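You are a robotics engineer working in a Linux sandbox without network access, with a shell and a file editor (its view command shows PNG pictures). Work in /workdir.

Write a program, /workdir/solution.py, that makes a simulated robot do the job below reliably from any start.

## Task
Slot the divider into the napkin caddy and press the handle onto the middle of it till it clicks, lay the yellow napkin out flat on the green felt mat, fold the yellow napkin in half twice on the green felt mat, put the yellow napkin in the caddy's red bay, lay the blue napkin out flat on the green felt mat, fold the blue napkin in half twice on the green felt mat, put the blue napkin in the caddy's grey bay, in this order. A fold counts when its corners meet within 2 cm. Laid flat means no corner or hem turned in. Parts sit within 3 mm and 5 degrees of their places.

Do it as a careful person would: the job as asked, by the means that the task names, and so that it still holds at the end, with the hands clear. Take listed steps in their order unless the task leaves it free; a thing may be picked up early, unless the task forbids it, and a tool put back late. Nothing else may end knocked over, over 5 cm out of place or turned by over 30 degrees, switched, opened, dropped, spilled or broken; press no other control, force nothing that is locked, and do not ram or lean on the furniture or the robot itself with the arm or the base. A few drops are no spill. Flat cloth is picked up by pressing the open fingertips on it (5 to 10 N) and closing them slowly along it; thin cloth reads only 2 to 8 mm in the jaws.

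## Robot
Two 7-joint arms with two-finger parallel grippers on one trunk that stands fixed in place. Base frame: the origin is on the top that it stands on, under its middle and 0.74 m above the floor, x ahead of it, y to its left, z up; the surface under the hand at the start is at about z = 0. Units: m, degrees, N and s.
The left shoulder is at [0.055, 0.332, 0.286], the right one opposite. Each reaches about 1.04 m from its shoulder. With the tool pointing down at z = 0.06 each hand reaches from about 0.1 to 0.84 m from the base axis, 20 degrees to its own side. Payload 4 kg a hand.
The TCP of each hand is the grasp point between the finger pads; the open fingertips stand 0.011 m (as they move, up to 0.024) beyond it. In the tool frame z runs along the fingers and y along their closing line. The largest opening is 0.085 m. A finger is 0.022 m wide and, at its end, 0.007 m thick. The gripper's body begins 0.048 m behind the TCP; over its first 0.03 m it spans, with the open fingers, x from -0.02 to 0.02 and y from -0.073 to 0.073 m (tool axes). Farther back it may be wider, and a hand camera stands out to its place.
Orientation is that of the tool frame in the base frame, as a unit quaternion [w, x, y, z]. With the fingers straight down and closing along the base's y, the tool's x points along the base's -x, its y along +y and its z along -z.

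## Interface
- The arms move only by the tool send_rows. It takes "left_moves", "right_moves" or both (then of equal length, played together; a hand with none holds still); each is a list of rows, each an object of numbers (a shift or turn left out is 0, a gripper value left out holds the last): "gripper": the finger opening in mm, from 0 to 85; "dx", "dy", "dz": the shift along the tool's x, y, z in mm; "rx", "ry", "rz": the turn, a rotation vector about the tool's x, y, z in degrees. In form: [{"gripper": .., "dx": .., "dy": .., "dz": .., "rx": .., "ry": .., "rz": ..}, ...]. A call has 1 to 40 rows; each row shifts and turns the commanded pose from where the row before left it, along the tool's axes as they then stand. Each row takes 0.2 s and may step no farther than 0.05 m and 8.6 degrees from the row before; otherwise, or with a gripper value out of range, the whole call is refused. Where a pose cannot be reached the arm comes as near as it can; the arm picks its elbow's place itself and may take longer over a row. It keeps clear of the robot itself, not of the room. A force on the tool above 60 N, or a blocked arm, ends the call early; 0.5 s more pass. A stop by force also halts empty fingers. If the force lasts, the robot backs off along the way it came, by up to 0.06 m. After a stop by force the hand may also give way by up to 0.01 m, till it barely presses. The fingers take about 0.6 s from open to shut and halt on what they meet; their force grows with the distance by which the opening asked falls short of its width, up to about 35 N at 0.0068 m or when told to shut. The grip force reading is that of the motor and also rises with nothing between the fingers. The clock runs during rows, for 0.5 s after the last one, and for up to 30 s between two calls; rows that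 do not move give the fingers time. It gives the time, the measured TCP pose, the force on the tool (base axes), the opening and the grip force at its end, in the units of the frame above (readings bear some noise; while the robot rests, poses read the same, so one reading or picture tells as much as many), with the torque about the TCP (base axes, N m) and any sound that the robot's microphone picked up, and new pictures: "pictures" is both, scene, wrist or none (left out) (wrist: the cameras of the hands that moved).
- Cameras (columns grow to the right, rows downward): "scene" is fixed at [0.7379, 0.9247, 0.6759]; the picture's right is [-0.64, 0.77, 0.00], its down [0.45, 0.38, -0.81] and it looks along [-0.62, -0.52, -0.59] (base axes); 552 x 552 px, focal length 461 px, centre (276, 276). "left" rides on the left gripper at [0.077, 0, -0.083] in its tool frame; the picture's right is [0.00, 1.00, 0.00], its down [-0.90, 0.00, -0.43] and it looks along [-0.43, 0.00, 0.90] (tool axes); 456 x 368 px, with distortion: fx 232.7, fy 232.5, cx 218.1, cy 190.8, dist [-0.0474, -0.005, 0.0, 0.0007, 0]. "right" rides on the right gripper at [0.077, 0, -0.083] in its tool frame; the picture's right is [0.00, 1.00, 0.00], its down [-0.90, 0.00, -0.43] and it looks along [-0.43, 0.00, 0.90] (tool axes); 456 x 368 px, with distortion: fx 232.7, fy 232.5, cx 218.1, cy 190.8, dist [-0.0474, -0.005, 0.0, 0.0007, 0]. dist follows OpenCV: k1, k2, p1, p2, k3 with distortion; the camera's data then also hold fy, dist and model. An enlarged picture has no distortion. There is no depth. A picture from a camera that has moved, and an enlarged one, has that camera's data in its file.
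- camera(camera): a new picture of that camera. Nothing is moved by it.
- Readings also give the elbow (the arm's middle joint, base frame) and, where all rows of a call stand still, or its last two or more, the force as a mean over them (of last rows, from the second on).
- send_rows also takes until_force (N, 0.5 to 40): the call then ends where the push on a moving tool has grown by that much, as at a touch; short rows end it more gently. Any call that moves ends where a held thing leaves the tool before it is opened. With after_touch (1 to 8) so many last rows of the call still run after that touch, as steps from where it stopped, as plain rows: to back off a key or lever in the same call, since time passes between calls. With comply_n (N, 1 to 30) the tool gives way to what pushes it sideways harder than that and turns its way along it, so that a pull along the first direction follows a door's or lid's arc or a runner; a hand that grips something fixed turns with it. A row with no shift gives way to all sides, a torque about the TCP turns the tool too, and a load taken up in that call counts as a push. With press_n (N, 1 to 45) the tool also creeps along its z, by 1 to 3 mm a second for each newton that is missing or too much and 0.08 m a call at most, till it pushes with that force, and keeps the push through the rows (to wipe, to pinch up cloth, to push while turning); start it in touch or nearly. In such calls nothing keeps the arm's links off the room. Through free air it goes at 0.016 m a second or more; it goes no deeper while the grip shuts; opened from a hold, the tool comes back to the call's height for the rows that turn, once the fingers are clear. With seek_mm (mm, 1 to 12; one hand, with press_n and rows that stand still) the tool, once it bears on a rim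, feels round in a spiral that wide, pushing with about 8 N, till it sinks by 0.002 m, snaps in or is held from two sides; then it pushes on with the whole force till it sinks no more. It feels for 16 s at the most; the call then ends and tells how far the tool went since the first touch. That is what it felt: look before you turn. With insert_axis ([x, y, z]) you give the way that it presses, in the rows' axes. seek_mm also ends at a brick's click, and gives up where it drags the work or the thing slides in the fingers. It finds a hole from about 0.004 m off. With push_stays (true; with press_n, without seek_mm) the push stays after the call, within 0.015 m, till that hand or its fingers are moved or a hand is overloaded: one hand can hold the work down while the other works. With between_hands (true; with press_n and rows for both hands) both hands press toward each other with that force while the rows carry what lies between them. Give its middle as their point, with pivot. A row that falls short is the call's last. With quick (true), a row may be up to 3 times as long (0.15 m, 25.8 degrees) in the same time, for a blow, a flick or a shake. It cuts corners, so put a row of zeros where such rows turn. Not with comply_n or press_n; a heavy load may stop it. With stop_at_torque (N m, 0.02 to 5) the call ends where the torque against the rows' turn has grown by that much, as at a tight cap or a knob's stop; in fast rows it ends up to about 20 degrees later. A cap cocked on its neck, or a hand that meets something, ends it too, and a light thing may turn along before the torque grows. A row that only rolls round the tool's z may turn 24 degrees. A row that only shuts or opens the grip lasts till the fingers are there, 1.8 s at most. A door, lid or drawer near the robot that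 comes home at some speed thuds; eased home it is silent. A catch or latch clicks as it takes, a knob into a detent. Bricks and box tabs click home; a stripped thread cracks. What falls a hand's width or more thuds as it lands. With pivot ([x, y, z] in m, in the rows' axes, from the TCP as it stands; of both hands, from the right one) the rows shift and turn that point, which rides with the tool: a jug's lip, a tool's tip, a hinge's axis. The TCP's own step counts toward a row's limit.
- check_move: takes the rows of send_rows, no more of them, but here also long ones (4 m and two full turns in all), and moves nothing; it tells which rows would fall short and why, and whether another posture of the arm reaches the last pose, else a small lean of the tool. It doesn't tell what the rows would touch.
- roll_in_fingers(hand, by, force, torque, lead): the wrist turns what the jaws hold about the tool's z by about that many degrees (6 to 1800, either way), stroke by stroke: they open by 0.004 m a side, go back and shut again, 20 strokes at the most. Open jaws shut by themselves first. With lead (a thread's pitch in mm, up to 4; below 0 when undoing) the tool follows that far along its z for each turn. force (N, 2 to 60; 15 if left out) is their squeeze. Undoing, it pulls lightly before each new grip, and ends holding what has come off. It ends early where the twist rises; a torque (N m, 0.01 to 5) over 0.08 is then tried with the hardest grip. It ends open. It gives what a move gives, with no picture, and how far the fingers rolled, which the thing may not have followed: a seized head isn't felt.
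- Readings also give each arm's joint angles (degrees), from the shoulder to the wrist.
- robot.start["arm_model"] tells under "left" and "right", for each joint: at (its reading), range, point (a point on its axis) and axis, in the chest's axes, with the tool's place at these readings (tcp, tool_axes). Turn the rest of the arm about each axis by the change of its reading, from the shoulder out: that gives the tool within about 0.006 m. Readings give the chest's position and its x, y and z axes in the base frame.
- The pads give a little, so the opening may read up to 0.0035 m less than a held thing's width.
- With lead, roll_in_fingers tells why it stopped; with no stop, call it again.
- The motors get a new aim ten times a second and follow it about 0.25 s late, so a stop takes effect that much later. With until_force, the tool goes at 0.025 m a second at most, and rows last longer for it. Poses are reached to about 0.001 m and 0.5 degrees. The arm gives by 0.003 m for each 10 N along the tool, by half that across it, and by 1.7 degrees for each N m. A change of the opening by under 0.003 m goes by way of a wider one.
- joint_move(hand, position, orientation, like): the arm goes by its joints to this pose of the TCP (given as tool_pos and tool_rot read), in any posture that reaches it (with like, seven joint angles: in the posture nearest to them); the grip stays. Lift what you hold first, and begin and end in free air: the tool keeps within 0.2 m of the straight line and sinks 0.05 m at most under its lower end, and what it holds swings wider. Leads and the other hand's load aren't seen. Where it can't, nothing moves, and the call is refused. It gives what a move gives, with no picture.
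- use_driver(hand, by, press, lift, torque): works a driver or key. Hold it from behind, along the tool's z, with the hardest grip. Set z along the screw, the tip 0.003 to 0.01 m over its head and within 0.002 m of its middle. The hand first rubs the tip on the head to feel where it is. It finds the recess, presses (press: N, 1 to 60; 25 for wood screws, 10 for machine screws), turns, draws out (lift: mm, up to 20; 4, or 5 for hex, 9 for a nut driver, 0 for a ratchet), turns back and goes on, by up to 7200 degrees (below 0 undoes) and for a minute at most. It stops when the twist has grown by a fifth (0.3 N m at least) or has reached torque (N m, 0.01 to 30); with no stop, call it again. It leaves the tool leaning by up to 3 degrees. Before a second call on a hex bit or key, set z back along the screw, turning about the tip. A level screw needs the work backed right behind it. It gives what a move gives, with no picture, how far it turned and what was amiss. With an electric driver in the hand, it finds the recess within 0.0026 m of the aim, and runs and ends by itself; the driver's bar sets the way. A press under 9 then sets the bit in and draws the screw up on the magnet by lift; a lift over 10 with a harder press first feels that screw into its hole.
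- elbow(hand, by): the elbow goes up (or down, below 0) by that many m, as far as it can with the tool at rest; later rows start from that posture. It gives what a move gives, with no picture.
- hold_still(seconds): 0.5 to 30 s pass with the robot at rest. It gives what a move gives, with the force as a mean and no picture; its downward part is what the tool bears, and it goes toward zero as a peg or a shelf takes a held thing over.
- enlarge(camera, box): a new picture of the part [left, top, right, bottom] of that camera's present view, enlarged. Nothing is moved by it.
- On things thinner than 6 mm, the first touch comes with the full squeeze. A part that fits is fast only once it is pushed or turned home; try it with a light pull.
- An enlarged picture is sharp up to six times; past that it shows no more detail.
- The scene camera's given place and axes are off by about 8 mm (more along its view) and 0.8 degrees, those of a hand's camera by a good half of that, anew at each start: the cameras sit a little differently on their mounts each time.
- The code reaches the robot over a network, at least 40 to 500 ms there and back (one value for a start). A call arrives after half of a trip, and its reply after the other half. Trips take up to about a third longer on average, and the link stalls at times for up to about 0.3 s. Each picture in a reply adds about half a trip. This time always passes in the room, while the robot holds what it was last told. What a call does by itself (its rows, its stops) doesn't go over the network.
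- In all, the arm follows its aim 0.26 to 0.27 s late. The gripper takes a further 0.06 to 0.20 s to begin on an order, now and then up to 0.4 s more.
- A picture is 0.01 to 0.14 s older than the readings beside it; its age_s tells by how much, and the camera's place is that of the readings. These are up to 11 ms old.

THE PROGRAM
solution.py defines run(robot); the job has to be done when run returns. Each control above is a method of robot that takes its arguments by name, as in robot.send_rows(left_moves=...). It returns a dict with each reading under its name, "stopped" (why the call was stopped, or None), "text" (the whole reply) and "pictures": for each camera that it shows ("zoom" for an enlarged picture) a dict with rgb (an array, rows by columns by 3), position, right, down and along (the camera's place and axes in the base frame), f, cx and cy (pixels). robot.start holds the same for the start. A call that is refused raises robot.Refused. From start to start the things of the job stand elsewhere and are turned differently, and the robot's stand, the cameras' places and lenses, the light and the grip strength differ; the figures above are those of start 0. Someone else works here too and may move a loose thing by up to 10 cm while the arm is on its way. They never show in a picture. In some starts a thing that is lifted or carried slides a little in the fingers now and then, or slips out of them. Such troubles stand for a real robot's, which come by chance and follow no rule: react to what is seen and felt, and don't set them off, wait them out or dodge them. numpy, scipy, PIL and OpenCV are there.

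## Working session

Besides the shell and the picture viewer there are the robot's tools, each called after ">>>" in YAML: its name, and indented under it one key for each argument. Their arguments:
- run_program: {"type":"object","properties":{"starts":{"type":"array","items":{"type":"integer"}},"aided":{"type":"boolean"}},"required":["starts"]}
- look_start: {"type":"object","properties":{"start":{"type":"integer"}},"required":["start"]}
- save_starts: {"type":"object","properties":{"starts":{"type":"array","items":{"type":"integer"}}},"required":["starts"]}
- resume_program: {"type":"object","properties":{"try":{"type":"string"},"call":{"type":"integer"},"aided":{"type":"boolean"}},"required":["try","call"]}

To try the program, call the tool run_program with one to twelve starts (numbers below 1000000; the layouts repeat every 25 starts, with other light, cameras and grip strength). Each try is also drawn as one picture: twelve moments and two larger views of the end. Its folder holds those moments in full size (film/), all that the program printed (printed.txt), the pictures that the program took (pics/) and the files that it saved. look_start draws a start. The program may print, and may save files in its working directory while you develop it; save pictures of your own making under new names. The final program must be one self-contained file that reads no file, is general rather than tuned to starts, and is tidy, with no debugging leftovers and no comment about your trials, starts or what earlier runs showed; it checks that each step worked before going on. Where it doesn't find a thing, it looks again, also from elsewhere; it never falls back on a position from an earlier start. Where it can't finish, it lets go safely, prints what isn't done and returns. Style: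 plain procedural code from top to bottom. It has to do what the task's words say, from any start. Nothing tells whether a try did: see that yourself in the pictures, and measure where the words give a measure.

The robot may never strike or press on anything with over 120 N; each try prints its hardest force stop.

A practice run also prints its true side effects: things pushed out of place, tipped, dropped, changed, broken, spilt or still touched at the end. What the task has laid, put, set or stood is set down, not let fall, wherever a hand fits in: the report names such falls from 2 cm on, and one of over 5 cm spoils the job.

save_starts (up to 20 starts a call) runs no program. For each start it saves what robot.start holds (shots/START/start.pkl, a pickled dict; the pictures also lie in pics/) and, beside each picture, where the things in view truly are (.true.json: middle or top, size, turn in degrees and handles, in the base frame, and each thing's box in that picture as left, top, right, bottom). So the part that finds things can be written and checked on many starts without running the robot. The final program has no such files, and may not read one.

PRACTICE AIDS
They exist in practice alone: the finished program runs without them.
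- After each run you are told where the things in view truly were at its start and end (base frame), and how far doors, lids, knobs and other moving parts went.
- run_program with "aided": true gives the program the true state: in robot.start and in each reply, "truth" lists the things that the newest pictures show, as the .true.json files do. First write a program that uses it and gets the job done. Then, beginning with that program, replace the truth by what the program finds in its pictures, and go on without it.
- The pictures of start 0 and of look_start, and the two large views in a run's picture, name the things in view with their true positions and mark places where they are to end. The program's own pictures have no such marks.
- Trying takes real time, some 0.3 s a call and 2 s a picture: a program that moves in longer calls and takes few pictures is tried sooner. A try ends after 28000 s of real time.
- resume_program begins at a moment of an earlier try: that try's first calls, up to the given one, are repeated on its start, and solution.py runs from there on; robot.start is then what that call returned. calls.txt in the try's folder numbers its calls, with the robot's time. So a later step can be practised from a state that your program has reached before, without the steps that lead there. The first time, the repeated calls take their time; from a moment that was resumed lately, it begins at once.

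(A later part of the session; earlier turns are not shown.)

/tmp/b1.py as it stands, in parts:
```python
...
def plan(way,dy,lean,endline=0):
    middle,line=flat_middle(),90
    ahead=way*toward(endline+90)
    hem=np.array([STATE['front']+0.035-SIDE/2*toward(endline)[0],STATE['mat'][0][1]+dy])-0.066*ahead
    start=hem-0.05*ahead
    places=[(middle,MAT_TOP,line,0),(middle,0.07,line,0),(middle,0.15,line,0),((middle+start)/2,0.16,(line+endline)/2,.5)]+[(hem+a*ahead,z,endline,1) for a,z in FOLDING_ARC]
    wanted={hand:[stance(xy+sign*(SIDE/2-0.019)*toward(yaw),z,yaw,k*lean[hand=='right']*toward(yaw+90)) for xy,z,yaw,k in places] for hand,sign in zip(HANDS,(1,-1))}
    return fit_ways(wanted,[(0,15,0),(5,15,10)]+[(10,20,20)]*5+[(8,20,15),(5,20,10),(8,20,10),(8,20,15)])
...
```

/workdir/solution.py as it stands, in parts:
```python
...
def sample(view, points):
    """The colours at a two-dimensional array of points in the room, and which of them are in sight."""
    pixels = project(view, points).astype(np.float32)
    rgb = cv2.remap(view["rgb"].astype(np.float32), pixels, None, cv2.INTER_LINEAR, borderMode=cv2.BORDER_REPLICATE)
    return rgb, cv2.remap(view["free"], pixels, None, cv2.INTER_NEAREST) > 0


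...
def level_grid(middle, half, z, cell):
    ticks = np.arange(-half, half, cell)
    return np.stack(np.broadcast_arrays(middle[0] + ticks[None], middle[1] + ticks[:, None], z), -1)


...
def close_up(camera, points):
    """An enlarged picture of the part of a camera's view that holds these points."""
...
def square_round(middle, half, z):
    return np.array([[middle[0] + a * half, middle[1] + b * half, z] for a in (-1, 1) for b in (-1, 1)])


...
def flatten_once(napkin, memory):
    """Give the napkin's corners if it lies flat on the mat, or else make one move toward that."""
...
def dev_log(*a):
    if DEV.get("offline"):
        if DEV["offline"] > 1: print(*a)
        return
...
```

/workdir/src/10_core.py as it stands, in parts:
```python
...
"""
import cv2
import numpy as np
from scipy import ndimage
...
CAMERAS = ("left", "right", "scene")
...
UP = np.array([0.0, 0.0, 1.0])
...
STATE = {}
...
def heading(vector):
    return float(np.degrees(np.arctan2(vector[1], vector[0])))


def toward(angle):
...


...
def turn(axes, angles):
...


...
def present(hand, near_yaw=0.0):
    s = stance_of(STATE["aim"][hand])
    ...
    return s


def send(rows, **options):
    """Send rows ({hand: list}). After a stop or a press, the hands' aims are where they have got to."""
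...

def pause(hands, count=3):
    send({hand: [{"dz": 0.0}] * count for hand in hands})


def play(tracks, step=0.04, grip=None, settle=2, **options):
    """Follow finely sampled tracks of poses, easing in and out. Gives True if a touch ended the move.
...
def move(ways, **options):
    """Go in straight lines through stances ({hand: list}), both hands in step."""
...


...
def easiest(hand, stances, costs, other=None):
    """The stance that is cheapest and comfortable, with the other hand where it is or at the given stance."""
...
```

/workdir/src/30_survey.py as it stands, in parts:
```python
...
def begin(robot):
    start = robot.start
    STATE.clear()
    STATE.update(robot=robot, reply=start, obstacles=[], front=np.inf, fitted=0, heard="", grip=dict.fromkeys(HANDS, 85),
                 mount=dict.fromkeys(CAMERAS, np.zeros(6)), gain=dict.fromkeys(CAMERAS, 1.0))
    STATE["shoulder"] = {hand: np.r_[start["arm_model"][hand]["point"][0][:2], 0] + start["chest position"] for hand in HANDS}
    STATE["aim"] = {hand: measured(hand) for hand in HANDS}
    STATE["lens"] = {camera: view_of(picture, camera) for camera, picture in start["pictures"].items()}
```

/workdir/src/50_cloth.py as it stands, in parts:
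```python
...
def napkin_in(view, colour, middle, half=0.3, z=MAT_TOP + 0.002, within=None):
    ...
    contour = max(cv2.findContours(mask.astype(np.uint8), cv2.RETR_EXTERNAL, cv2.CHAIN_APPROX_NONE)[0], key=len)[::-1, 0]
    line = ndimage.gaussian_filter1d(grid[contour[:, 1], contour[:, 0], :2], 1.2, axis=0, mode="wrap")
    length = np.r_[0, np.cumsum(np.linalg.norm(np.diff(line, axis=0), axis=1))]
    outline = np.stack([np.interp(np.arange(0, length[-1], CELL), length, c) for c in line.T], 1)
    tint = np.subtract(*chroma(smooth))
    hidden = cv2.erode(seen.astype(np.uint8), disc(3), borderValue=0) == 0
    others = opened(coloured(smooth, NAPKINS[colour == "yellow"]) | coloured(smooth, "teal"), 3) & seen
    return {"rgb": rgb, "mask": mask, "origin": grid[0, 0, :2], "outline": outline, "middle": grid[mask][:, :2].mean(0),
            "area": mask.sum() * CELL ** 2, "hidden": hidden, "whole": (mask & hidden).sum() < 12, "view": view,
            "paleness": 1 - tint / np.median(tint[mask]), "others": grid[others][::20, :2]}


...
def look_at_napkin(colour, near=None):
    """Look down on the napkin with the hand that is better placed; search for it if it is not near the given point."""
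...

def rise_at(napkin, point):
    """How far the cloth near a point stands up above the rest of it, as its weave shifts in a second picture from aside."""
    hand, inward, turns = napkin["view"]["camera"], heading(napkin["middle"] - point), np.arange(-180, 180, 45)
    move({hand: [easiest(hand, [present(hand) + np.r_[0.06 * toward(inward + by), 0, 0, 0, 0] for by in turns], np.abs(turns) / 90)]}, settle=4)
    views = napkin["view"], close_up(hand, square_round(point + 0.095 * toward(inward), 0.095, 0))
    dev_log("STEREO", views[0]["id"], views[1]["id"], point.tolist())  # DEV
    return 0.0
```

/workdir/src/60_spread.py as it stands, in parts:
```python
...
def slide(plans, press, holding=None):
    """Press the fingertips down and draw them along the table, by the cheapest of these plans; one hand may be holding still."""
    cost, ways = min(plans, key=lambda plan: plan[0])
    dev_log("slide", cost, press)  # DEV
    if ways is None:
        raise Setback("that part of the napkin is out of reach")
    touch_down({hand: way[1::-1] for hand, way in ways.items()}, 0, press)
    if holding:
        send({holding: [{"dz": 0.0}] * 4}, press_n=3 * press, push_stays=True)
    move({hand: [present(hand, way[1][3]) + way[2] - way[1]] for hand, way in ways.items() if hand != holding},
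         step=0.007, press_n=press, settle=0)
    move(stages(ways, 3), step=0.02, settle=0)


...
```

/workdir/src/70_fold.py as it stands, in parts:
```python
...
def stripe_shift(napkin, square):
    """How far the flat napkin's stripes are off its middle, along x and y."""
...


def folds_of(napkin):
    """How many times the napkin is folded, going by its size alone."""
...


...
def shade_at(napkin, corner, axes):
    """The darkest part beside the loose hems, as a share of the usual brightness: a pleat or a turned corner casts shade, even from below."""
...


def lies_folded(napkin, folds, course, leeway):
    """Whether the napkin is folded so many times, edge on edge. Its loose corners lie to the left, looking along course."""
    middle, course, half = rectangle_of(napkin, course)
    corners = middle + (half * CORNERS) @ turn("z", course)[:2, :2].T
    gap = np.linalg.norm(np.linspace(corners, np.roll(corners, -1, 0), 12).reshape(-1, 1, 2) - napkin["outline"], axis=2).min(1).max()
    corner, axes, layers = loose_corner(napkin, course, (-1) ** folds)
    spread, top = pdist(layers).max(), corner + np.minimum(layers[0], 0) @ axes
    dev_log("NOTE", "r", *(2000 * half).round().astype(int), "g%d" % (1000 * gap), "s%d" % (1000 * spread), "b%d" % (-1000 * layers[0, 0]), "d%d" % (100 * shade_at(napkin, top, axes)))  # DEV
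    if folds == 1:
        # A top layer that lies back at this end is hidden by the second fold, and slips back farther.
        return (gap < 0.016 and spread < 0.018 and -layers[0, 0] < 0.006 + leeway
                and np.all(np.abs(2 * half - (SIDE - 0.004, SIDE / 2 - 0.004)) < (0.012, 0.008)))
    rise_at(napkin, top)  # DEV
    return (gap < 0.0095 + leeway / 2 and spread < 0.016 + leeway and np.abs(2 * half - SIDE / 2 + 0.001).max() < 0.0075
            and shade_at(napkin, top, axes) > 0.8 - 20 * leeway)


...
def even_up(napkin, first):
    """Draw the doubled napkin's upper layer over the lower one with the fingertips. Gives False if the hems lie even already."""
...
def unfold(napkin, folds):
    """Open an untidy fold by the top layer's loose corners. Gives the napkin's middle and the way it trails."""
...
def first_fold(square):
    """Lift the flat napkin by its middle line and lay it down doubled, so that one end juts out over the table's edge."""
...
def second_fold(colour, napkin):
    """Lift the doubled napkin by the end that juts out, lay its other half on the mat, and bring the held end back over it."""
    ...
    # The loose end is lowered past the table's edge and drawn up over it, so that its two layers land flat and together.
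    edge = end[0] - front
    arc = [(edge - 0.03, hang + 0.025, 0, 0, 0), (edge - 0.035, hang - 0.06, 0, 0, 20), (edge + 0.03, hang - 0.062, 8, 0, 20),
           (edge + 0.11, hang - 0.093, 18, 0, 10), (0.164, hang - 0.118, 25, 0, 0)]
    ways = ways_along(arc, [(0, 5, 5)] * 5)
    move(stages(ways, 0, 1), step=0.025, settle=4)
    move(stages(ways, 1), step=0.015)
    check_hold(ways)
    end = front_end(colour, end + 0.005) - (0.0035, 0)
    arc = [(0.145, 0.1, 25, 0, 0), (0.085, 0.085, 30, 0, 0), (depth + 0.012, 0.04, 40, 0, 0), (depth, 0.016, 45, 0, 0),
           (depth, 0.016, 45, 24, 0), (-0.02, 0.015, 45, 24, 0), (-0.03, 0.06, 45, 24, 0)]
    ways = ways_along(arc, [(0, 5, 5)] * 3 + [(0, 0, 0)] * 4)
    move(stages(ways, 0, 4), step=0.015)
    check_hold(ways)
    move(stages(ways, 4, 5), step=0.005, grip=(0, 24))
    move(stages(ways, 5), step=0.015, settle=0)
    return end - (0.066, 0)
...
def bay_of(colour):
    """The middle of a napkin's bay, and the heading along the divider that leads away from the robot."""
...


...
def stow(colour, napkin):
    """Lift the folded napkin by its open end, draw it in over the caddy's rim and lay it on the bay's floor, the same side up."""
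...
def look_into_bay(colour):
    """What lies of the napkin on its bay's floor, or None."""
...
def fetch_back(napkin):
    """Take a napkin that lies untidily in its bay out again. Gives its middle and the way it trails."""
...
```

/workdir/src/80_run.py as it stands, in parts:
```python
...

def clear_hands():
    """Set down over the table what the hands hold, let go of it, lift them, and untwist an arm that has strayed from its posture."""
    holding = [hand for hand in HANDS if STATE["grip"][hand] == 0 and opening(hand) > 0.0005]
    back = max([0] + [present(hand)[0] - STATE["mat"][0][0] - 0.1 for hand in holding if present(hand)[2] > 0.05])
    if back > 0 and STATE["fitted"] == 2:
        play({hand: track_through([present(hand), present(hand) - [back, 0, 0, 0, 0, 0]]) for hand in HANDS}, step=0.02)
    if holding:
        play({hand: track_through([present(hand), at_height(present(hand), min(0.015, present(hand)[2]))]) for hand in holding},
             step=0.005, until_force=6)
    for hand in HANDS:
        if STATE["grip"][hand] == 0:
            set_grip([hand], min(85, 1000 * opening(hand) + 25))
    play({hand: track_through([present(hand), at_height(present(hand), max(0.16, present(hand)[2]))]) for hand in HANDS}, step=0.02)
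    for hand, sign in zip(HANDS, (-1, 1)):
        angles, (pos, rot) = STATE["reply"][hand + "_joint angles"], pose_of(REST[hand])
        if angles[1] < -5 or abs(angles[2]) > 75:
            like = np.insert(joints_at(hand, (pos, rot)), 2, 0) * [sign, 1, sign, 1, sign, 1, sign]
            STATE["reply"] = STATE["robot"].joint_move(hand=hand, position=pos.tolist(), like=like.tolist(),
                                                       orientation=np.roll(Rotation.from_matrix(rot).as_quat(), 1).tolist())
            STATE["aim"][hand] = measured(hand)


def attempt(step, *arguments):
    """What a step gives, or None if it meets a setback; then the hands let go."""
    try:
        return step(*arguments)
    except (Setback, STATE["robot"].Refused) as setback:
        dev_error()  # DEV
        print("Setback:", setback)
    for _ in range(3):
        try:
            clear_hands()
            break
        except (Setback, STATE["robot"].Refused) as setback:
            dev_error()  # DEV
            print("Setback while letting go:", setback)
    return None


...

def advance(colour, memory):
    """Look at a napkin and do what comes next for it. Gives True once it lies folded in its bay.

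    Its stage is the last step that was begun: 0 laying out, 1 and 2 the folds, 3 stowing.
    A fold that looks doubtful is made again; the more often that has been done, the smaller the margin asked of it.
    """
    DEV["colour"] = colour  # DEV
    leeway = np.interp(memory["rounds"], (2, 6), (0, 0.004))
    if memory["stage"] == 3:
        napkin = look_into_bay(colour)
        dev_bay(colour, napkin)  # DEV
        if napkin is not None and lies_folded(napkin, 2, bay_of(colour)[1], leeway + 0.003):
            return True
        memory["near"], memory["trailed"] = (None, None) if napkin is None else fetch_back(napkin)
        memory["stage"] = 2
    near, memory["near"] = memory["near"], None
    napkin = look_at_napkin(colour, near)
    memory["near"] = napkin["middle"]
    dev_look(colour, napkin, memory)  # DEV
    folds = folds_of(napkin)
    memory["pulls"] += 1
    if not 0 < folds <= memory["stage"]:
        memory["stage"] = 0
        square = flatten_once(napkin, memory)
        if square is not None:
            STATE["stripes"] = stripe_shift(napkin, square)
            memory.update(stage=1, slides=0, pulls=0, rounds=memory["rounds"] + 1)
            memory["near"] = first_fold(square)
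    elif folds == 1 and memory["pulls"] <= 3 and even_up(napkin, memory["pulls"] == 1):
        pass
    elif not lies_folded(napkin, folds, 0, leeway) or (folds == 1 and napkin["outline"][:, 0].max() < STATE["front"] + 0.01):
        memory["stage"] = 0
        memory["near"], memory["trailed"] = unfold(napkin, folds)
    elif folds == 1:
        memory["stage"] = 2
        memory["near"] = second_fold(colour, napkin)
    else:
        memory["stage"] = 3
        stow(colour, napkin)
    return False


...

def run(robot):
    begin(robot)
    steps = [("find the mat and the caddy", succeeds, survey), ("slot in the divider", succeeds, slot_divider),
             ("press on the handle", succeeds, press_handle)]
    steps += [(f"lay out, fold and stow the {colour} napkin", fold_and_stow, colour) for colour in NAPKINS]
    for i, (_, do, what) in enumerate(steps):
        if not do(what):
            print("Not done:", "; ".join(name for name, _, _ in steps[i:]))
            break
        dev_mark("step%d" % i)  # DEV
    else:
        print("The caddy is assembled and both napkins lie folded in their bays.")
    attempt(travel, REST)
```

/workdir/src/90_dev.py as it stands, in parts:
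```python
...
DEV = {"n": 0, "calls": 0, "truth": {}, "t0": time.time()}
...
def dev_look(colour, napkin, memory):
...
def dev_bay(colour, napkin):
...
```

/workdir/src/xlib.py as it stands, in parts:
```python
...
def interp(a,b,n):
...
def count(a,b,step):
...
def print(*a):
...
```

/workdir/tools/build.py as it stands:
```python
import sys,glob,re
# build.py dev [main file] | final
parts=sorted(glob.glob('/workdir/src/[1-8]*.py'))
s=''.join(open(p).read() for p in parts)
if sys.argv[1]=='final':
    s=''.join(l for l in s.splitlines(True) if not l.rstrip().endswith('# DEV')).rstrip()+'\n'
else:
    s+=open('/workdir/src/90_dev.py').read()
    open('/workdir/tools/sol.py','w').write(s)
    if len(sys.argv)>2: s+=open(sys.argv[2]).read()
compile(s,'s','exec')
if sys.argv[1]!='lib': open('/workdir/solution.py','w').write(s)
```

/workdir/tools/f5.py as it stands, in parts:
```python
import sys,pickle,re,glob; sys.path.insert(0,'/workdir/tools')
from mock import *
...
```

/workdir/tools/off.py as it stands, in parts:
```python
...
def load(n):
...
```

```bash
cd /workdir; cat > /tmp/e1.py <<'E'
import sys; sys.path.insert(0,'/workdir/tools')
from ed import *
f='src/50_cloth.py';s=open(f).read();i=s.index('def rise_at')
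s=s[:i]+'''def rise_at(napkin, corner):
    """How far a corner of the cloth stands up, as its weave shifts in a second picture from aside."""
    def blurred(picture, width):
        return cv2.GaussianBlur(picture, (0, 0), width)

    def likeness(rise):
        lights = [np.log(sample(view, grid + rise * UP)[0].max(-1) + 5) for view in views]
        a, b = (np.clip(blurred(light, 0.7) - blurred(light, 3), -0.03, 0.03) for light in lights)
        return (blurred(a * b, 3) / np.sqrt(blurred(a * a, 3) * blurred(b * b, 3) + 1e-12))[12:-12, 9:-9]

    hand, inward, turns = napkin["view"]["camera"], heading(napkin["middle"] - corner), np.arange(-180, 180, 45)
    move({hand: [easiest(hand, [present(hand) + np.r_[0.06 * toward(inward + by), 0, 0, 0, 0] for by in turns], np.abs(turns) / 90)]}, settle=4)
    views = napkin["view"], close_up(hand, square_round(corner + 0.095 * toward(inward), 0.095, 0))
    grid = np.r_[corner, napkin["level"] + 0.001] + level_grid((0.004, 0), 0.014, 0, 0.0007) @ turn("z", inward).T
    rises = np.arange(-0.0075, 0.04, 0.0015)
    fits = np.array([likeness(rise) for rise in rises])
    return np.percentile(np.r_[0, rises[fits.argmax(0)][fits.max(0) > 0.7]], 85)


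'''
s=s.replace('''"whole": (mask & hidden).sum() < 12, "view": view,''','''"whole": (mask & hidden).sum() < 12, "view": view, "level": z,''')
open(f,'w').write(s)
f='src/70_fold.py';s=open(f).read()
a='''    rise_at(napkin, top)  # DEV
''';assert a in s;s=s.replace(a,'')
a='''and shade_at(napkin, top, axes) > 0.8 - 20 * leeway)''';assert a in s
s=s.replace(a,'''and shade_at(napkin, top, axes) > 0.8 - 20 * leeway and np.hypot(spread, rise_at(napkin, top)) < 0.0185 + 0.7 * leeway)''')
open(f,'w').write(s)
f='src/80_run.py';s=open(f).read();i=s.index('def advance');j=s.index('def run(robot)')
s=s[:i]+'''def advance(colour, memory):
    """Look at a napkin and do what comes next for it. Gives True once it lies folded in its bay.

    Its stage is the last step that was begun: 0 laying out, 1 and 2 the folds, 3 stowing.
    A fold that looks doubtful is made again; the more often that has been done, the smaller the margin asked of it.
    """
    DEV["colour"] = colour  # DEV
    leeway = np.interp(memory["rounds"], (2, 6), (0, 0.004))
    if memory["stage"] == 3:
        napkin = look_into_bay(colour)
        dev_bay(colour, napkin)  # DEV
        if napkin is not None and lies_folded(napkin, 2, bay_of(colour)[1], leeway + 0.003):
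            return True
        report(f"The {colour} napkin does not lie tidily in its bay.")
        memory["near"], memory["trailed"] = (None, None) if napkin is None else fetch_back(napkin)
        memory["stage"] = 2
    near, memory["near"] = memory["near"], None
    napkin = look_at_napkin(colour, near)
    memory["near"] = napkin["middle"]
    dev_look(colour, napkin, memory)  # DEV
    folds = folds_of(napkin)
    if not 0 < folds <= memory["stage"]:
        memory["stage"] = 0
        square = flatten_once(napkin, memory)
        if square is not None:
            report(f"The {colour} napkin lies flat.")
            STATE["stripes"] = stripe_shift(napkin, square)
            memory.update(stage=1, slides=0, pulls=0, rounds=memory["rounds"] + 1)
            memory["near"] = first_fold(square)
        return False
    memory["pulls"] += 1
    if folds == 1 and memory["pulls"] <= 3 and even_up(napkin, memory["pulls"] == 1):
        return False
    if not lies_folded(napkin, folds, 0, leeway) or (folds == 1 and napkin["outline"][:, 0].max() < STATE["front"] + 0.01):
        report(f"Fold {folds} of the {colour} napkin is untidy and is opened again.")
        memory["stage"] = 0
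        memory["near"], memory["trailed"] = unfold(napkin, folds)
        return False
    report(f"Fold {folds} of the {colour} napkin lies even.")
    memory["stage"] = folds + 1
    if folds == 1:
        memory["near"] = second_fold(colour, napkin)
    else:
        stow(colour, napkin)
    return False


def fold_and_stow(colour):
    """Work on a napkin till it is done, or till the time runs out or the moves keep failing."""
    memory = {"stage": 0, "near": None, "trailed": None, "tried": [], "slides": 0, "pulls": 0, "lifts": 0, "rounds": 0}
    memory = STATE.setdefault("memory " + colour, memory)  # DEV
    outcomes = []
    while not any(outcomes) and time.time() < STATE["began"] + TIME_LIMIT and outcomes[-10:] != [None] * 10:
        outcomes.append(attempt(advance, colour, memory))
    return any(outcomes)


'''+s[j:]
s=s.replace('''the job

def clear_hands():''','''the job

# Seconds of real time after which no further move on a napkin is begun.
TIME_LIMIT = 7900


def report(text):
    print(f"{STATE['reply']['t']:.0f} s: {text}")


def clear_hands():''')
s=s.replace('print("Setback:", setback)','report(f"Setback: {setback}")').replace('print("Setback while letting go:", setback)','report(f"Setback while letting go: {setback}")')
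s=s.replace('''    for i, (_, do, what) in enumerate(steps):
        if not do(what):
            print("Not done:", "; ".join(name for name, _, _ in steps[i:]))
            break
''','''    for i, (name, do, what) in enumerate(steps):
        if not do(what):
            report("Not done: " + "; ".join(step[0] for step in steps[i:]) + ".")
            break
        report(f"Done: {name}.")
''').replace('''    else:
        print("The caddy is assembled and both napkins lie folded in their bays.")
''','')
open(f,'w').write(s)
f='src/10_core.py';s=open(f).read();s=s.replace('"""\nimport cv2','"""\nimport time\n\nimport cv2');open(f,'w').write(s)
f='src/30_survey.py';s=open(f).read();a='gain=dict.fromkeys(CAMERAS, 1.0))';assert a in s;s=s.replace(a,'gain=dict.fromkeys(CAMERAS, 1.0), began=time.time())');open(f,'w').write(s)
E
cp -r src /tmp/src_before_final; python3 /tmp/e1.py && python3 tools/build.py lib && python3 tools/build.py final && tail -22 solution.py; grep -n "DEV\|dev_\|sys\." solution.py
cat > tools/lint.py <<'E'
import ast,builtins,symtable,re
s=open('/workdir/solution.py').read();t=symtable.symtable(s,'s','exec');G={x.get_name() for x in t.get_symbols() if x.is_assigned() or x.is_imported() or x.is_namespace()}
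def walk(t):
    for x in t.get_symbols():
        if x.is_global() and x.is_referenced() and x.get_name() not in G and not hasattr(builtins,x.get_name()): print('undefined',t.get_name(),x.get_name())
    for c in t.get_children(): walk(c)
walk(t);T=ast.parse(s);used={n.id for n in ast.walk(T) if isinstance(n,ast.Name) and isinstance(n.ctx,ast.Load)}
print('unused globals',G-used)
for f in ast.walk(T):
    if isinstance(f,ast.FunctionDef):
        L={n.id for n in ast.walk(f) if isinstance(n,ast.Name) and isinstance(n.ctx,ast.Load)};S={n.id for n in ast.walk(f) if isinstance(n,ast.Name) and isinstance(n.ctx,ast.Store)}|{a.arg for a in f.args.args}
        if S-L-{'_'}: print('unused',f.name,S-L-{'_'})
print(len(s.splitlines()),'lines; longest',max(map(len,s.splitlines())))
E
python3 tools/lint.py; sed -n 25,62p src/90_dev.py | cut -c1-200
cat > /tmp/v3.py <<'E'
import sys; sys.path.insert(0,'/workdir')
import solution as S,glob,re,pickle,numpy as np
from scipy.spatial.distance import pdist
S.move=lambda *a,**k:0;S.easiest=lambda h,s,c:s[0];S.present=lambda h:np.zeros(6)
for r in sorted(glob.glob('/workdir/runs/097*')):
    for m in re.finditer(r'STEREO (\S+) (\S+) (\[.*\])',open(r+'/log.txt').read()):
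        V=[pickle.load(open(r+'/v/%s.pkl'%m.group(i),'rb')) for i in (1,2)];p=np.array(eval(m.group(3)))
        t=V[1]['truth']['yellow napkin'];c=np.array(t['own_corners']);c=c[np.linalg.norm(c[:,:2]-p,axis=1)<0.05]
        if len(c)<2: continue
        S.close_up=lambda *a:V[1];bay=p[1]>0.55
        print(r[-4:],bay,'dz %2d est %2d S %d'%(1000*np.ptp(c[:,2]),1000*S.rise_at({'view':V[0],'middle':np.array(t['centre'][:2]),'level':0.01 if bay else 0.005},p),1000*pdist(c).max()))
E
python3 /tmp/v3.py; python3 tools/f5.py 097 | cut -c1-420
```

```text
def fold_and_stow(colour):
    """Work on a napkin till it is done, or till the time runs out or the moves keep failing."""
    memory = {"stage": 0, "near": None, "trailed": None, "tried": [], "slides": 0, "pulls": 0, "lifts": 0, "rounds": 0}
    outcomes = []
    while not any(outcomes) and time.time() < STATE["began"] + TIME_LIMIT and outcomes[-10:] != [None] * 10:
        outcomes.append(attempt(advance, colour, memory))
    return any(outcomes)


def run(robot):
    begin(robot)
    steps = [("find the mat and the caddy", succeeds, survey), ("slot in the divider", succeeds, slot_divider),
             ("press on the handle", succeeds, press_handle)]
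    steps += [(f"lay out, fold and stow the {colour} napkin", fold_and_stow, colour) for colour in NAPKINS]
    for i, (name, do, what) in enumerate(steps):
        if not do(what):
            report("Not done: " + "; ".join(step[0] for step in steps[i:]) + ".")
            break
        report(f"Done: {name}.")
    attempt(travel, REST)
unused globals {'pause', 'run'}
unused slide {'cost'}
1940 lines; longest 153
        if n.endswith("napkin"):
            for i, u in enumerate(project(v, t["own_corners"]).astype(int)):
                cv2.circle(im, tuple(map(int, u)), 3, (255, 0, 0), 1); cv2.putText(im, str(i), (int(u[0]) + 4, int(u[1]) - 4), 0, 0.45, (255, 0, 0))
    dev_img(name, im)
def dev_truth(name, tag=""):
    t = DEV["truth"].get(name)
    if t:
        dev_log("TRUTH", tag, name, *[t[k] for k in ("own_corners", "lies_open", "top_z", "centre", "yaw", "tilt") if k in t])
    return t
def dev_mark(tag):
    dev_log("MARK", tag, "real", round(time.time() - DEV["t0"]))
    pickle.dump({k: v for k, v in STATE.items() if k != "robot"}, open("state_%03d.pkl" % DEV["calls"], "wb"))
class DevRobot:
    def __init__(self, robot):
        self.r = robot; self.start = robot.start; self.Refused = robot.Refused
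        DEV["truth"].update({t["name"]: t for t in robot.start.get("truth", [])})
    def __getattr__(self, name):
        def call(**kw):
            if time.time() - DEV["t0"] > DEV.get("cap", 1300): raise TimeoutError
            r = getattr(self.r, name)(**kw); DEV["calls"] += 1
            DEV["truth"].update({t["name"]: t for t in r.get("truth", [])})
            if "t" in r:
                hs = [h for h in HANDS if h + "_moves" in kw or kw.get("hand") == h]
                st = [f.name for f in traceback.extract_stack()[:-1] if f.filename.endswith("solution.py") and f.name not in ("send", "play", "run")]
                extra = {k: r[k] for k in r if not k.startswith(("left_", "right_", "chest", "stopped")) and "allow" not in k and k not in ("text", "t", "truth", "pictures")}
                with open("calls.log", "a") as f:
                    print(DEV["calls"], r["t"], ">".join(st[-3:]), [len(v) for k, v in kw.items() if k.endswith("moves")][:1], {k: v for k, v in kw.items() if not k.endswith("moves")} or "",
                          *["%s %s w%.1f F%s j%d/%d" % (h[0].upper(), ",".join("%.1f" % (1000 * x) for x in r[h + "_tool_pos"]), ",".join("%.1f" % x for x in r[h + "_contact_force"]) and 1000 * r[h + 
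            return r
        return call
def dev_resume(robot):
    """Restore the state that was saved at the moment this run resumes from."""
    import glob
    if robot.start.get("t", 1) == 0: return False
    for f in sorted(glob.glob("/workdir/runs/*/state_*.pkl"), reverse=True):
        s = pickle.load(open(f, "rb"))
        if -0.3 < robot.start["t"] - s["reply"]["t"] < 6 and all(np.allclose(s["reply"][h + "_joint angles"], robot.start[h + "_joint angles"], atol=0.8) for h in HANDS):
            STATE.update(s); STATE.setdefault("front", s["mat"][0][0] + 0.223); STATE.update(robot=robot, reply=robot.start); DEV["calls"] = int(f[-7:-4]); dev_log("RESUMED", f); return True
1408 False dz 15 est  8 S 15
1408 True dz 15 est 11 S 17
1409 False dz  2 est  5 S 12
1409 True dz  1 est  2 S 12
1412 False dz  2 est  4 S 18
1413 False dz 15 est 14 S 47
1415 False dz  2 est  1 S 11
1415 True dz 11 est 10 S 24
1417 False dz  2 est  2 S 16
1417 True dz  8 est 13 S 25
1419 False dz  4 est  7 S 18
1420 False dz  1 est  7 S 19
1433 False dz 15 est  4 S 17
1433 True dz 13 est  8 S 15
1440 False dz  3 est  2 S 9
1440 True dz  7 est  4 S 14
1445 False dz  4 est  7 S 15
1445 True dz  5 est  1 S 18
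1415y o s-4.7 z 4  4  4  4|F1 L   5,  0 R   2,  3|F2 11  -7,  4, 4   2, -2, 6   1,  4, 4|BAY 203  -5, 21,18   5, 10, 7 -196, -1,34
1409y e s-4.1 z 4 17  4 13|F1 L   0,  7 R   7,  1|F2 12  -7,  3, 5   1, -7, 6  -2, -1, 4|BAY 12  -8,  2, 8   0, -7, 9  -2, -1, 7
1417y e s-3.9 z 4  7  4 12|F1 L   4,  8 R  13, -1|F2 16  -3, -4, 6   2,-16, 6  -4, -3, 4|BAY 25   5, -5,15   4,-13, 9 -18,-11, 7
1433y e s-3.1 z12  7  4 10|F1 L  15,-25 R  20,  1|F2 17  -5, -3,19  -6, -3,14  -7,  5, 4|BAY 15  -6, -2,20  -6, -2,17  -8,  6, 7
1420y e s-2.7 z 4  5  4  4|F1 L  13,  6 R  13, 10|F2 19  -3,  5, 8   3,-13, 8  -2,  6, 7
1412y e s-2.4 z 4  4  3  5|F1 L   3,  5 R   9,  0|F2 18  -7,  4, 5   4,-11, 6  -4, -3, 4
1440y o s-1.6 z 6  4  8  8|F1 L   4,  9 R  -3,  3|F2  9  -6,  6, 7  -3,  0, 7  -5,  8, 4|BAY 14 -10,  9,14  -6,  7,11  -7,  6, 7
1408y e s 0.3 z19  4  4  4|F1 L  13,-20 R  14,  2|F2 15  -4,  2,19   2, -1, 7  -5,  6, 4|BAY 17  -7,  4,22   0,  0,10  -7,  7, 7
1413y e s 0.6 z11  4  4 20|F1 L   6,  4 R   6, -7|F2 47 -10,  0,19  -4, -5, 6 -25,-40, 4
1419y o s 0.7 z 6 13  3  4|F1 L   1, 13 R   4, -1|F2 18 -10, 15, 9  -3,  7, 4 -15, 11, 4
1445y o s 2.6 z 4  7  4 11|F1 L  -8,  3 R -17,-15|F2 15  -3,  2, 8  12,  0, 5   9,  4, 4|BAY 18 -13,  9, 9   4,  3,12   0,  7, 7
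```

```bash
cd /workdir; cat > /tmp/e2.py <<'E'
def sub(f,a,b):
    s=open(f).read();assert s.count(a)==1,(f,a,s.count(a));open(f,'w').write(s.replace(a,b))
sub('src/10_core.py','''def pause(hands, count=3):
    send({hand: [{"dz": 0.0}] * count for hand in hands})


''','')
sub('src/60_spread.py','''    cost, ways = min(plans, key=lambda plan: plan[0])
    dev_log("slide", cost, press)  # DEV
''','''    ways = min(plans, key=lambda plan: plan[0])[1]
''')
sub('src/70_fold.py','end + 0.005) - (0.0035, 0)','end + 0.005) + (-0.0035, 0.0015)')
sub('src/80_run.py','TIME_LIMIT = 7900','TIME_LIMIT = 8000')
E
python3 /tmp/e2.py && python3 tools/build.py lib && python3 tools/build.py final && python3 tools/lint.py; grep -n "truth\|open(" solution.py; cat > /tmp/m1.py <<'E'
import sys; sys.path.insert(0,'/workdir')
import solution as S,numpy as np,pickle,glob
class R:
    class Refused(Exception): pass
    start=pickle.load(open(sorted(glob.glob('/workdir/shots/*/start.pkl'))[0],'rb'))
seq=iter([0,0,1,1,2,2,0,1,1,2]*3);ok=iter([1,1,0,0,1,1,1]*3);jog=iter([1,0]*9);sq=iter([None,1,1]*3)
nap={'middle':np.zeros(2),'outline':np.ones((3,2))*9}
for n in 'slot_divider press_handle first_fold second_fold stow stripe_shift travel'.split(): setattr(S,n,lambda *a:None)
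S.survey=lambda:S.STATE.update(front=0.5)
S.look_at_napkin=S.look_into_bay=lambda *a:nap;S.folds_of=lambda n:next(seq);S.lies_folded=lambda *a:next(ok);S.even_up=lambda *a:next(jog);S.flatten_once=lambda *a:next(sq)
S.unfold=S.fetch_back=S.bay_of=lambda *a:(None,None)
S.run(R)
E
python3 /tmp/m1.py; cp solution.py /tmp/solution_tested.py; df -h /workdir | tail -1
```

```text
unused globals {'run'}
1936 lines; longest 153
0 s: Done: find the mat and the caddy.
0 s: Done: slot in the divider.
0 s: Done: press on the handle.
0 s: The yellow napkin lies flat.
0 s: Fold 1 of the yellow napkin lies even.
0 s: Fold 2 of the yellow napkin lies even.
0 s: The yellow napkin does not lie tidily in its bay.
0 s: Fold 2 of the yellow napkin is untidy and is opened again.
0 s: The yellow napkin lies flat.
0 s: Fold 1 of the yellow napkin lies even.
0 s: Fold 2 of the yellow napkin lies even.
0 s: Done: lay out, fold and stow the yellow napkin.
0 s: The blue napkin lies flat.
0 s: Fold 1 of the blue napkin lies even.
0 s: Fold 2 of the blue napkin lies even.
0 s: The blue napkin does not lie tidily in its bay.
0 s: Fold 2 of the blue napkin is untidy and is opened again.
0 s: The blue napkin lies flat.
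0 s: Fold 1 of the blue napkin lies even.
0 s: Fold 2 of the blue napkin lies even.
0 s: Done: lay out, fold and stow the blue napkin.
/dev/vda        252G   27G   55G  34% /
```

```bash
cd /workdir; cat /tmp/u7.py | cut -c1-260; for r in 092 093 094 096; do timeout 5 python3 tools/f5.py $r 2>/dev/null | cut -c1-6 | tr '\n' ' '; echo; done
```

```text
import sys; sys.path.insert(0,'/workdir/tools')
from f5 import *
sol.dev_log=lambda *a: print(*[('%.0f'%x if isinstance(x,float) else x) for x in a[1:]][-3:],end=' ') if a[0] in ('NOTE','slide') else None
sol.close_up=lambda *a:{'id':0}
for o in pickle.load(open('/tmp/f1.pkl','rb')):
    if o['r'].split('/')[-1][:3]<'095': continue
    STATE.update(pickle.load(open(o['r']+'/state_%03d.pkl'%o['n'],'rb')));Mock();STATE['stripes']=o['st'];f=o['f']
    first=bool(glob.glob(o['r']+'/d/%03d_fold1.png'%o['n']));print('|',o['cls']+'*'*(not first),'%d,%d %d,%d:'%(*(f[0]-f[1])[:2],*(f[3]-f[2])[:2]),end=' ')
    try: even_up(o['nap'],first)
    except Exception: print(err())
print()
sol.dev_log=lambda *a: print(a[-1],end=' ') if a[0]=='NOTE' else None
for c in cycles(['093','095','096']):
    for k in ('F2','BAY'):
        if k not in c: continue
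        n,d=c[k];nap=nap_at(c['r'],n,c['name'],d);col=c['name'].split()[0];course=0;Mock();STATE.setdefault('stripes',np.zeros(2))
        if k=='BAY':
            bay,course=bay_of(col);nap=napkin_in(nap['view'] if nap else pickle.load(open(glob.glob(c['r']+'/v/%03d_*'%n)[0],'rb')),col,bay,0.2,FLOOR+0.004,corners_of((np.r_[bay, FLOOR], STATE["caddy"][1]), np.array([BAY_HALF - 0.002, BAY_HALF - 0.002, 0])))
        if '093' in c['r']: continue
        p=present('left');print('|',k[0]+'%d'%pdist(d).max(),end=' ')
        try: print('-+'[int(lies_folded(nap,2,course,0.003*(k=='BAY')))],'%d'%heading(present('left')-p),end=' ')
        except Exception: print(err())

991y e 1001y  988y o 993y o 990y o 1000y  995y e 987y e 989y e 992y o 994y o 
1114b  1110b  1102b  1121b  1101b  1100b  1121b  1111b  1109b  1102b  
1320y  1313y  1319y  1317y  1304y  1309y  1312y  1315y  1308y  
```

```bash
cd /workdir; sed -e "s/if o\['r'\].split('\/')\[-1\]\[:3\]<'095': continue/if o['r'].split('\/')[-1][:3]!='093': continue/" -e "s/if '093' in c\['r'\]: continue/if col!='blue': continue/" -e "s/\['093','095','096'\]/['089','090','091','093','094']/" -e "s/^sol.close_up=.*/sol.rise_at=lambda *a:0.004/" -e "s/print(a\[-1\],end=' ')/print(*a[-4:],end=' ')/" /tmp/u7.py > /tmp/u8.py; timeout 40 python3 /tmp/u8.py 2>&1 | cut -c1-3000
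```

```text
| e -1,11 1,3: | e 10,2 6,2: r -9 1 | e 10,7 9,-1: r -9 2 | o -6,5 -13,-14: r 0 13 | e 17,9 5,1: | o 0,8 -5,-2: l 2 -9 | e -3,2 3,2: | o -8,9 1,2: l 1 -9 | o -16,5 -9,-27: r -8 20 | o -8,18 -12,1: l 8 -9 | e 10,2 6,-4: r -6 0 
| F16 g2 s8 b7 d94 + 0 | B190 g38 s10 b11 d90 - 0 | F26 g6 s10 b10 d83 + 0 | B28 g18 s21 b8 d73 - 0 | F8 g4 s6 b5 d93 + 0 | B41 g8 s10 b6 d77 - 0 | F11 g4 s8 b4 d95 + 0 | B28 g11 s8 b8 d61 - 0 | F21 g2 s8 b9 d94 + 0 | B25 g8 s15 b10 d75 - 0 
```

>>> run_program:
  starts: [2008,2009,2010,2011,2012,2013,2014,2015,2016,2017,2018,2019]
  aided: false

```text
start 2008: the program ran to its end; ended at 1063 s after 436 calls; force stops 0; side effects: none; picture: runs/098_start2008/film.png
truly, at the start (base frame, m): napkin caddy middle [0.253, 0.674, 0.02], turned 91.0 degrees; caddy divider middle [0.168, 0.672, 0.044], turned 91.0 degrees; caddy handle middle [0.343, 0.676, 0.017], turned 101.0 degrees; yellow napkin middle [0.348, 0.108, 0.014], its own corners [[0.34, 0.005, 0.001], [0.413, 0.085, 0.001], [0.273, 0.205, 0.011], [0.293, 0.067, 0.001]], 35% lying open; green felt mat top [0.25, 0.375, 0.003], turned 90.0 degrees; caddy's red bay top [0.344, 0.676, 0.006], turned 91.0 degrees; blue napkin middle [0.126, 0.089, 0.016], its own corners [[0.138, 0.056, 0.001], [0.039, 0.107, 0.007], [0.041, 0.185, 0.016], [0.238, 0.124, 0.001]], 38% lying open; caddy's grey bay top [0.162, 0.672, 0.006], turned 91.0 degrees; teal sock middle [0.27, -0.11, 0.004], its own corners (two of the hem, then the upper outer ends) [[0.413, -0.142, 0.005], [0.276, -0.044, 0.005], [0.119, -0.122, 0.006], [0.147, -0.172, 0.007]], the middle of its top edge [0.299, -0.114, 0.001], 100% lying open; teal sock middle [0.27, -0.215, 0.004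], its own corners (two of the hem, then the upper outer ends) [[0.413, -0.247, 0.005], [0.276, -0.149, 0.005], [0.119, -0.227, 0.006], [0.147, -0.277, 0.007]], the middle of its top edge [0.299, -0.219, 0.001], 100% lying open
truly, at the end (base frame, m): napkin caddy middle [0.253, 0.673, 0.02], turned 91.0 degrees; caddy divider middle [0.253, 0.673, 0.041], turned 91.0 degrees; caddy handle middle [0.253, 0.673, 0.077], turned -89.0 degrees; yellow napkin middle [0.344, 0.67, 0.01], its own corners [[0.285, 0.736, 0.007], [0.28, 0.733, 0.009], [0.28, 0.729, 0.01], [0.279, 0.727, 0.007]], 26% lying open; green felt mat top [0.25, 0.375, 0.003], turned 90.0 degrees; caddy's red bay top [0.344, 0.675, 0.006], turned 91.0 degrees; blue napkin middle [0.162, 0.67, 0.009], its own corners [[0.098, 0.737, 0.007], [0.097, 0.732, 0.007], [0.088, 0.726, 0.015], [0.108, 0.739, 0.014]], 27% lying open; caddy's grey bay top [0.162, 0.671, 0.006], turned 91.0 degrees; teal sock middle [0.27, -0.11, 0.004], its own corners (two of the hem, then the upper outer ends) [[0.413, -0.142, 0.005], [0.276, -0.044, 0.005], [0.119, -0.122, 0.006], [0.147, -0.172, 0.007]], the middle of its top edge [0.299, -0.114, 0.001], 100% lying open; teal sock middle [0.27, -0.215, 0.004], its own corners (two of the hem, then the upper outer ends) [[0.413, -0.247, 0.005], [0.276, -0.149, 0.005], [0.119, -0.227, 0.006], [0.147, -0.277, 0.007]], the middle of its top edge [0.299, -0.219, 0.001], 100% lying open
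46 s: Done: find the mat and the caddy.
137 s: Done: slot in the divider.
177 s: Done: press on the handle.
377 s: The yellow napkin lies flat.
428 s: Fold 1 of the yellow napkin lies even.
471 s: Fold 2 of the yellow napkin lies even.
524 s: Done: lay out, fold and stow the yellow napkin.
654 s: The blue napkin lies flat.
705 s: Fold 1 of the blue napkin lies even.
745 s: Fold 2 of the blue napkin is untidy and is opened again.
912 s: The blue napkin lies flat.
964 s: Fold 1 of the blue napkin lies even.
1007 s: Fold 2 of the blue napkin lies even.
1061 s: Done: lay out, fold and stow the blue napkin.

start 2009: the program ran to its end; ended at 2611 s after 996 calls; force stops 0; side effects: none; picture: runs/098_start2009/film.png
truly, at the start (base frame, m): napkin caddy middle [0.144, 0.731, 0.02], turned 91.0 degrees; caddy divider middle [0.059, 0.729, 0.044], turned 91.0 degrees; caddy handle middle [0.234, 0.733, 0.017], turned 101.0 degrees; yellow napkin middle [0.332, 0.2, 0.017], its own corners [[0.347, 0.098, 0.001], [0.402, 0.176, 0.001], [0.246, 0.298, 0.006], [0.27, 0.15, 0.001]], 28% lying open; green felt mat top [0.2, 0.425, 0.003], turned 90.0 degrees; caddy's red bay top [0.235, 0.733, 0.006], turned 91.0 degrees; blue napkin middle [0.082, 0.12, 0.016], its own corners [[0.096, 0.099, 0.004], [-0.004, 0.131, 0.008], [0.003, 0.216, 0.001], [0.193, 0.161, 0.001]], 37% lying open; caddy's grey bay top [0.054, 0.729, 0.006], turned 91.0 degrees; teal sock middle [0.22, -0.06, 0.004], its own corners (two of the hem, then the upper outer ends) [[0.363, -0.092, 0.005], [0.226, 0.006, 0.005], [0.069, -0.072, 0.006], [0.097, -0.122, 0.007]], the middle of its top edge [0.249, -0.064, 0.001], 100% lying open; teal sock middle [0.22, -0.165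, 0.004], its own corners (two of the hem, then the upper outer ends) [[0.363, -0.197, 0.005], [0.226, -0.099, 0.005], [0.069, -0.177, 0.006], [0.097, -0.227, 0.007]], the middle of its top edge [0.249, -0.169, 0.001], 100% lying open
truly, at the end (base frame, m): napkin caddy middle [0.144, 0.731, 0.02], turned 91.0 degrees; caddy divider middle [0.144, 0.731, 0.041], turned 91.0 degrees; caddy handle middle [0.144, 0.731, 0.077], turned -89.0 degrees; yellow napkin middle [0.235, 0.716, 0.01], its own corners [[0.177, 0.781, 0.01], [0.172, 0.777, 0.01], [0.169, 0.782, 0.018], [0.192, 0.774, 0.009]], 27% lying open; green felt mat top [0.2, 0.425, 0.003], turned 90.0 degrees; caddy's red bay top [0.235, 0.733, 0.006], turned 91.0 degrees; blue napkin middle [0.056, 0.717, 0.009], its own corners [[-0.007, 0.782, 0.013], [-0.008, 0.768, 0.022], [-0.011, 0.774, 0.007], [-0.014, 0.78, 0.008]], 27% lying open; caddy's grey bay top [0.054, 0.729, 0.006], turned 91.0 degrees; teal sock middle [0.22, -0.06, 0.004], its own corners (two of the hem, then the upper outer ends) [[0.363, -0.092, 0.005], [0.226, 0.006, 0.005], [0.069, -0.072, 0.006], [0.097, -0.122, 0.007]], the middle of its top edge [0.249, -0.064, 0.001], 100% lying open; teal sock middle [0.22, -0.165, 0.004], its own corners (two of the hem, then the upper outer ends) [[0.363, -0.197, 0.005], [0.226, -0.099, 0.005], [0.069, -0.177, 0.006], [0.097, -0.227, 0.007]], the middle of its top edge [0.249, -0.169, 0.001], 100% lying open
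46 s: Done: find the mat and the caddy.
141 s: Done: slot in the divider.
181 s: Done: press on the handle.
246 s: Setback: stopped in row 3 (left hand): the held thing left the tool; the commanded pose is now the measured one
527 s: The yellow napkin lies flat.
579 s: Fold 1 of the yellow napkin lies even.
619 s: Fold 2 of the yellow napkin is untidy and is opened again.
860 s: The yellow napkin lies flat.
894 s: Fold 1 of the yellow napkin lies even.
936 s: Fold 2 of the yellow napkin is untidy and is opened again.
1464 s: The yellow napkin lies flat.
1517 s: Fold 1 of the yellow napkin lies even.
1559 s: Fold 2 of the yellow napkin lies even.
1616 s: Done: lay out, fold and stow the yellow napkin.
1653 s: Setback: stopped in row 14 (right hand): the held thing left the tool; the commanded pose is now the measured one
1725 s: Setback: stopped in row 37 (right hand): the held thing left the tool; the commanded pose is now the measured one
2458 s: The blue napkin lies flat.
2509 s: Fold 1 of the blue napkin lies even.
2549 s: Fold 2 of the blue napkin lies even.
2605 s: Done: lay out, fold and stow the blue napkin.

start 2010: the program ran to its end; ended at 2315 s after 937 calls; force stops 0; side effects: none; picture: runs/098_start2010/film.png
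truly, at the start (base frame, m): napkin caddy middle [0.098, 0.705, 0.02], turned 87.0 degrees; caddy divider middle [0.014, 0.709, 0.044], turned 87.0 degrees; caddy handle middle [0.188, 0.7, 0.017], turned 97.0 degrees; yellow napkin middle [0.37, 0.168, 0.017], its own corners [[0.353, 0.068, 0.001], [0.415, 0.13, 0.001], [0.318, 0.276, 0.007], [0.304, 0.157, 0.001]], 30% lying open; green felt mat top [0.2, 0.425, 0.003], turned 90.0 degrees; caddy's red bay top [0.189, 0.7, 0.006], turned 87.0 degrees; blue napkin middle [0.054, 0.138, 0.017], its own corners [[0.043, 0.101, 0.004], [-0.028, 0.18, 0.005], [0.016, 0.257, 0.004], [0.159, 0.144, 0.001]], 35% lying open; caddy's grey bay top [0.008, 0.71, 0.006], turned 87.0 degrees; teal sock middle [0.22, -0.06, 0.004], its own corners (two of the hem, then the upper outer ends) [[0.363, -0.092, 0.005], [0.226, 0.006, 0.005], [0.069, -0.072, 0.006], [0.097, -0.122, 0.007]], the middle of its top edge [0.249, -0.064, 0.001], 100% lying open; teal sock middle [0.22, -0.165, 0.004], its own corners (two of the hem, then the upper outer ends) [[0.363, -0.197, 0.005], [0.226, -0.099, 0.005], [0.069, -0.177, 0.006], [0.097, -0.227, 0.007]], the middle of its top edge [0.249, -0.169, 0.001], 100% lying open
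truly, at the end (base frame, m): napkin caddy middle [0.097, 0.705, 0.02], turned 87.0 degrees; caddy divider middle [0.097, 0.705, 0.041], turned -93.0 degrees; caddy handle middle [0.097, 0.705, 0.077], turned 87.0 degrees; yellow napkin middle [0.183, 0.7, 0.009], its own corners [[0.124, 0.768, 0.007], [0.119, 0.761, 0.016], [0.122, 0.762, 0.009], [0.127, 0.774, 0.007]], 27% lying open; green felt mat top [0.2, 0.425, 0.003], turned 90.0 degrees; caddy's red bay top [0.188, 0.7, 0.006], turned 87.0 degrees; blue napkin middle [0.004, 0.712, 0.01], its own corners [[-0.057, 0.782, 0.013], [-0.054, 0.778, 0.011], [-0.062, 0.773, 0.009], [-0.047, 0.783, 0.014]], 27% lying open; caddy's grey bay top [0.007, 0.71, 0.006], turned 87.0 degrees; teal sock middle [0.22, -0.06, 0.004], its own corners (two of the hem, then the upper outer ends) [[0.363, -0.092, 0.005], [0.226, 0.006, 0.005], [0.069, -0.072, 0.006], [0.097, -0.122, 0.007]], the middle of its top edge [0.249, -0.064, 0.001], 100% lying open; teal sock middle [0.22, -0.165, 0.004], its own corners (two of the hem, then the upper outer ends) [[0.363, -0.197, 0.005], [0.226, -0.099, 0.005], [0.069, -0.177, 0.006], [0.097, -0.227, 0.007]], the middle of its top edge [0.249, -0.169, 0.001], 100% lying open
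46 s: Done: find the mat and the caddy.
91 s: Setback: stopped in row 25 (left hand): the held thing left the tool; the commanded pose is now the measured one
186 s: Done: slot in the divider.
227 s: Done: press on the handle.
833 s: The yellow napkin lies flat.
883 s: Fold 1 of the yellow napkin lies even.
925 s: Fold 2 of the yellow napkin lies even.
979 s: Done: lay out, fold and stow the yellow napkin.
1066 s: Setback: the left hand has no cloth
1098 s: Setback: stopped in row 5 (right hand): the held thing left the tool; the commanded pose is now the measured one
1322 s: Setback: stopped in row 4 (right hand): the held thing left the tool; the commanded pose is now the measured one
1407 s: The blue napkin lies flat.
1456 s: Fold 1 of the blue napkin lies even.
1493 s: Fold 2 of the blue napkin is untidy and is opened again.
1827 s: The blue napkin lies flat.
1895 s: Fold 1 of the blue napkin is untidy and is opened again.
2163 s: The blue napkin lies flat.
2214 s: Fold 1 of the blue napkin lies even.
2254 s: Fold 2 of the blue napkin lies even.
2309 s: Done: lay out, fold and stow the blue napkin.

start 2011: the program ran to its end; ended at 2864 s after 1053 calls; force stops 0; side effects: none; picture: runs/098_start2011/film.png
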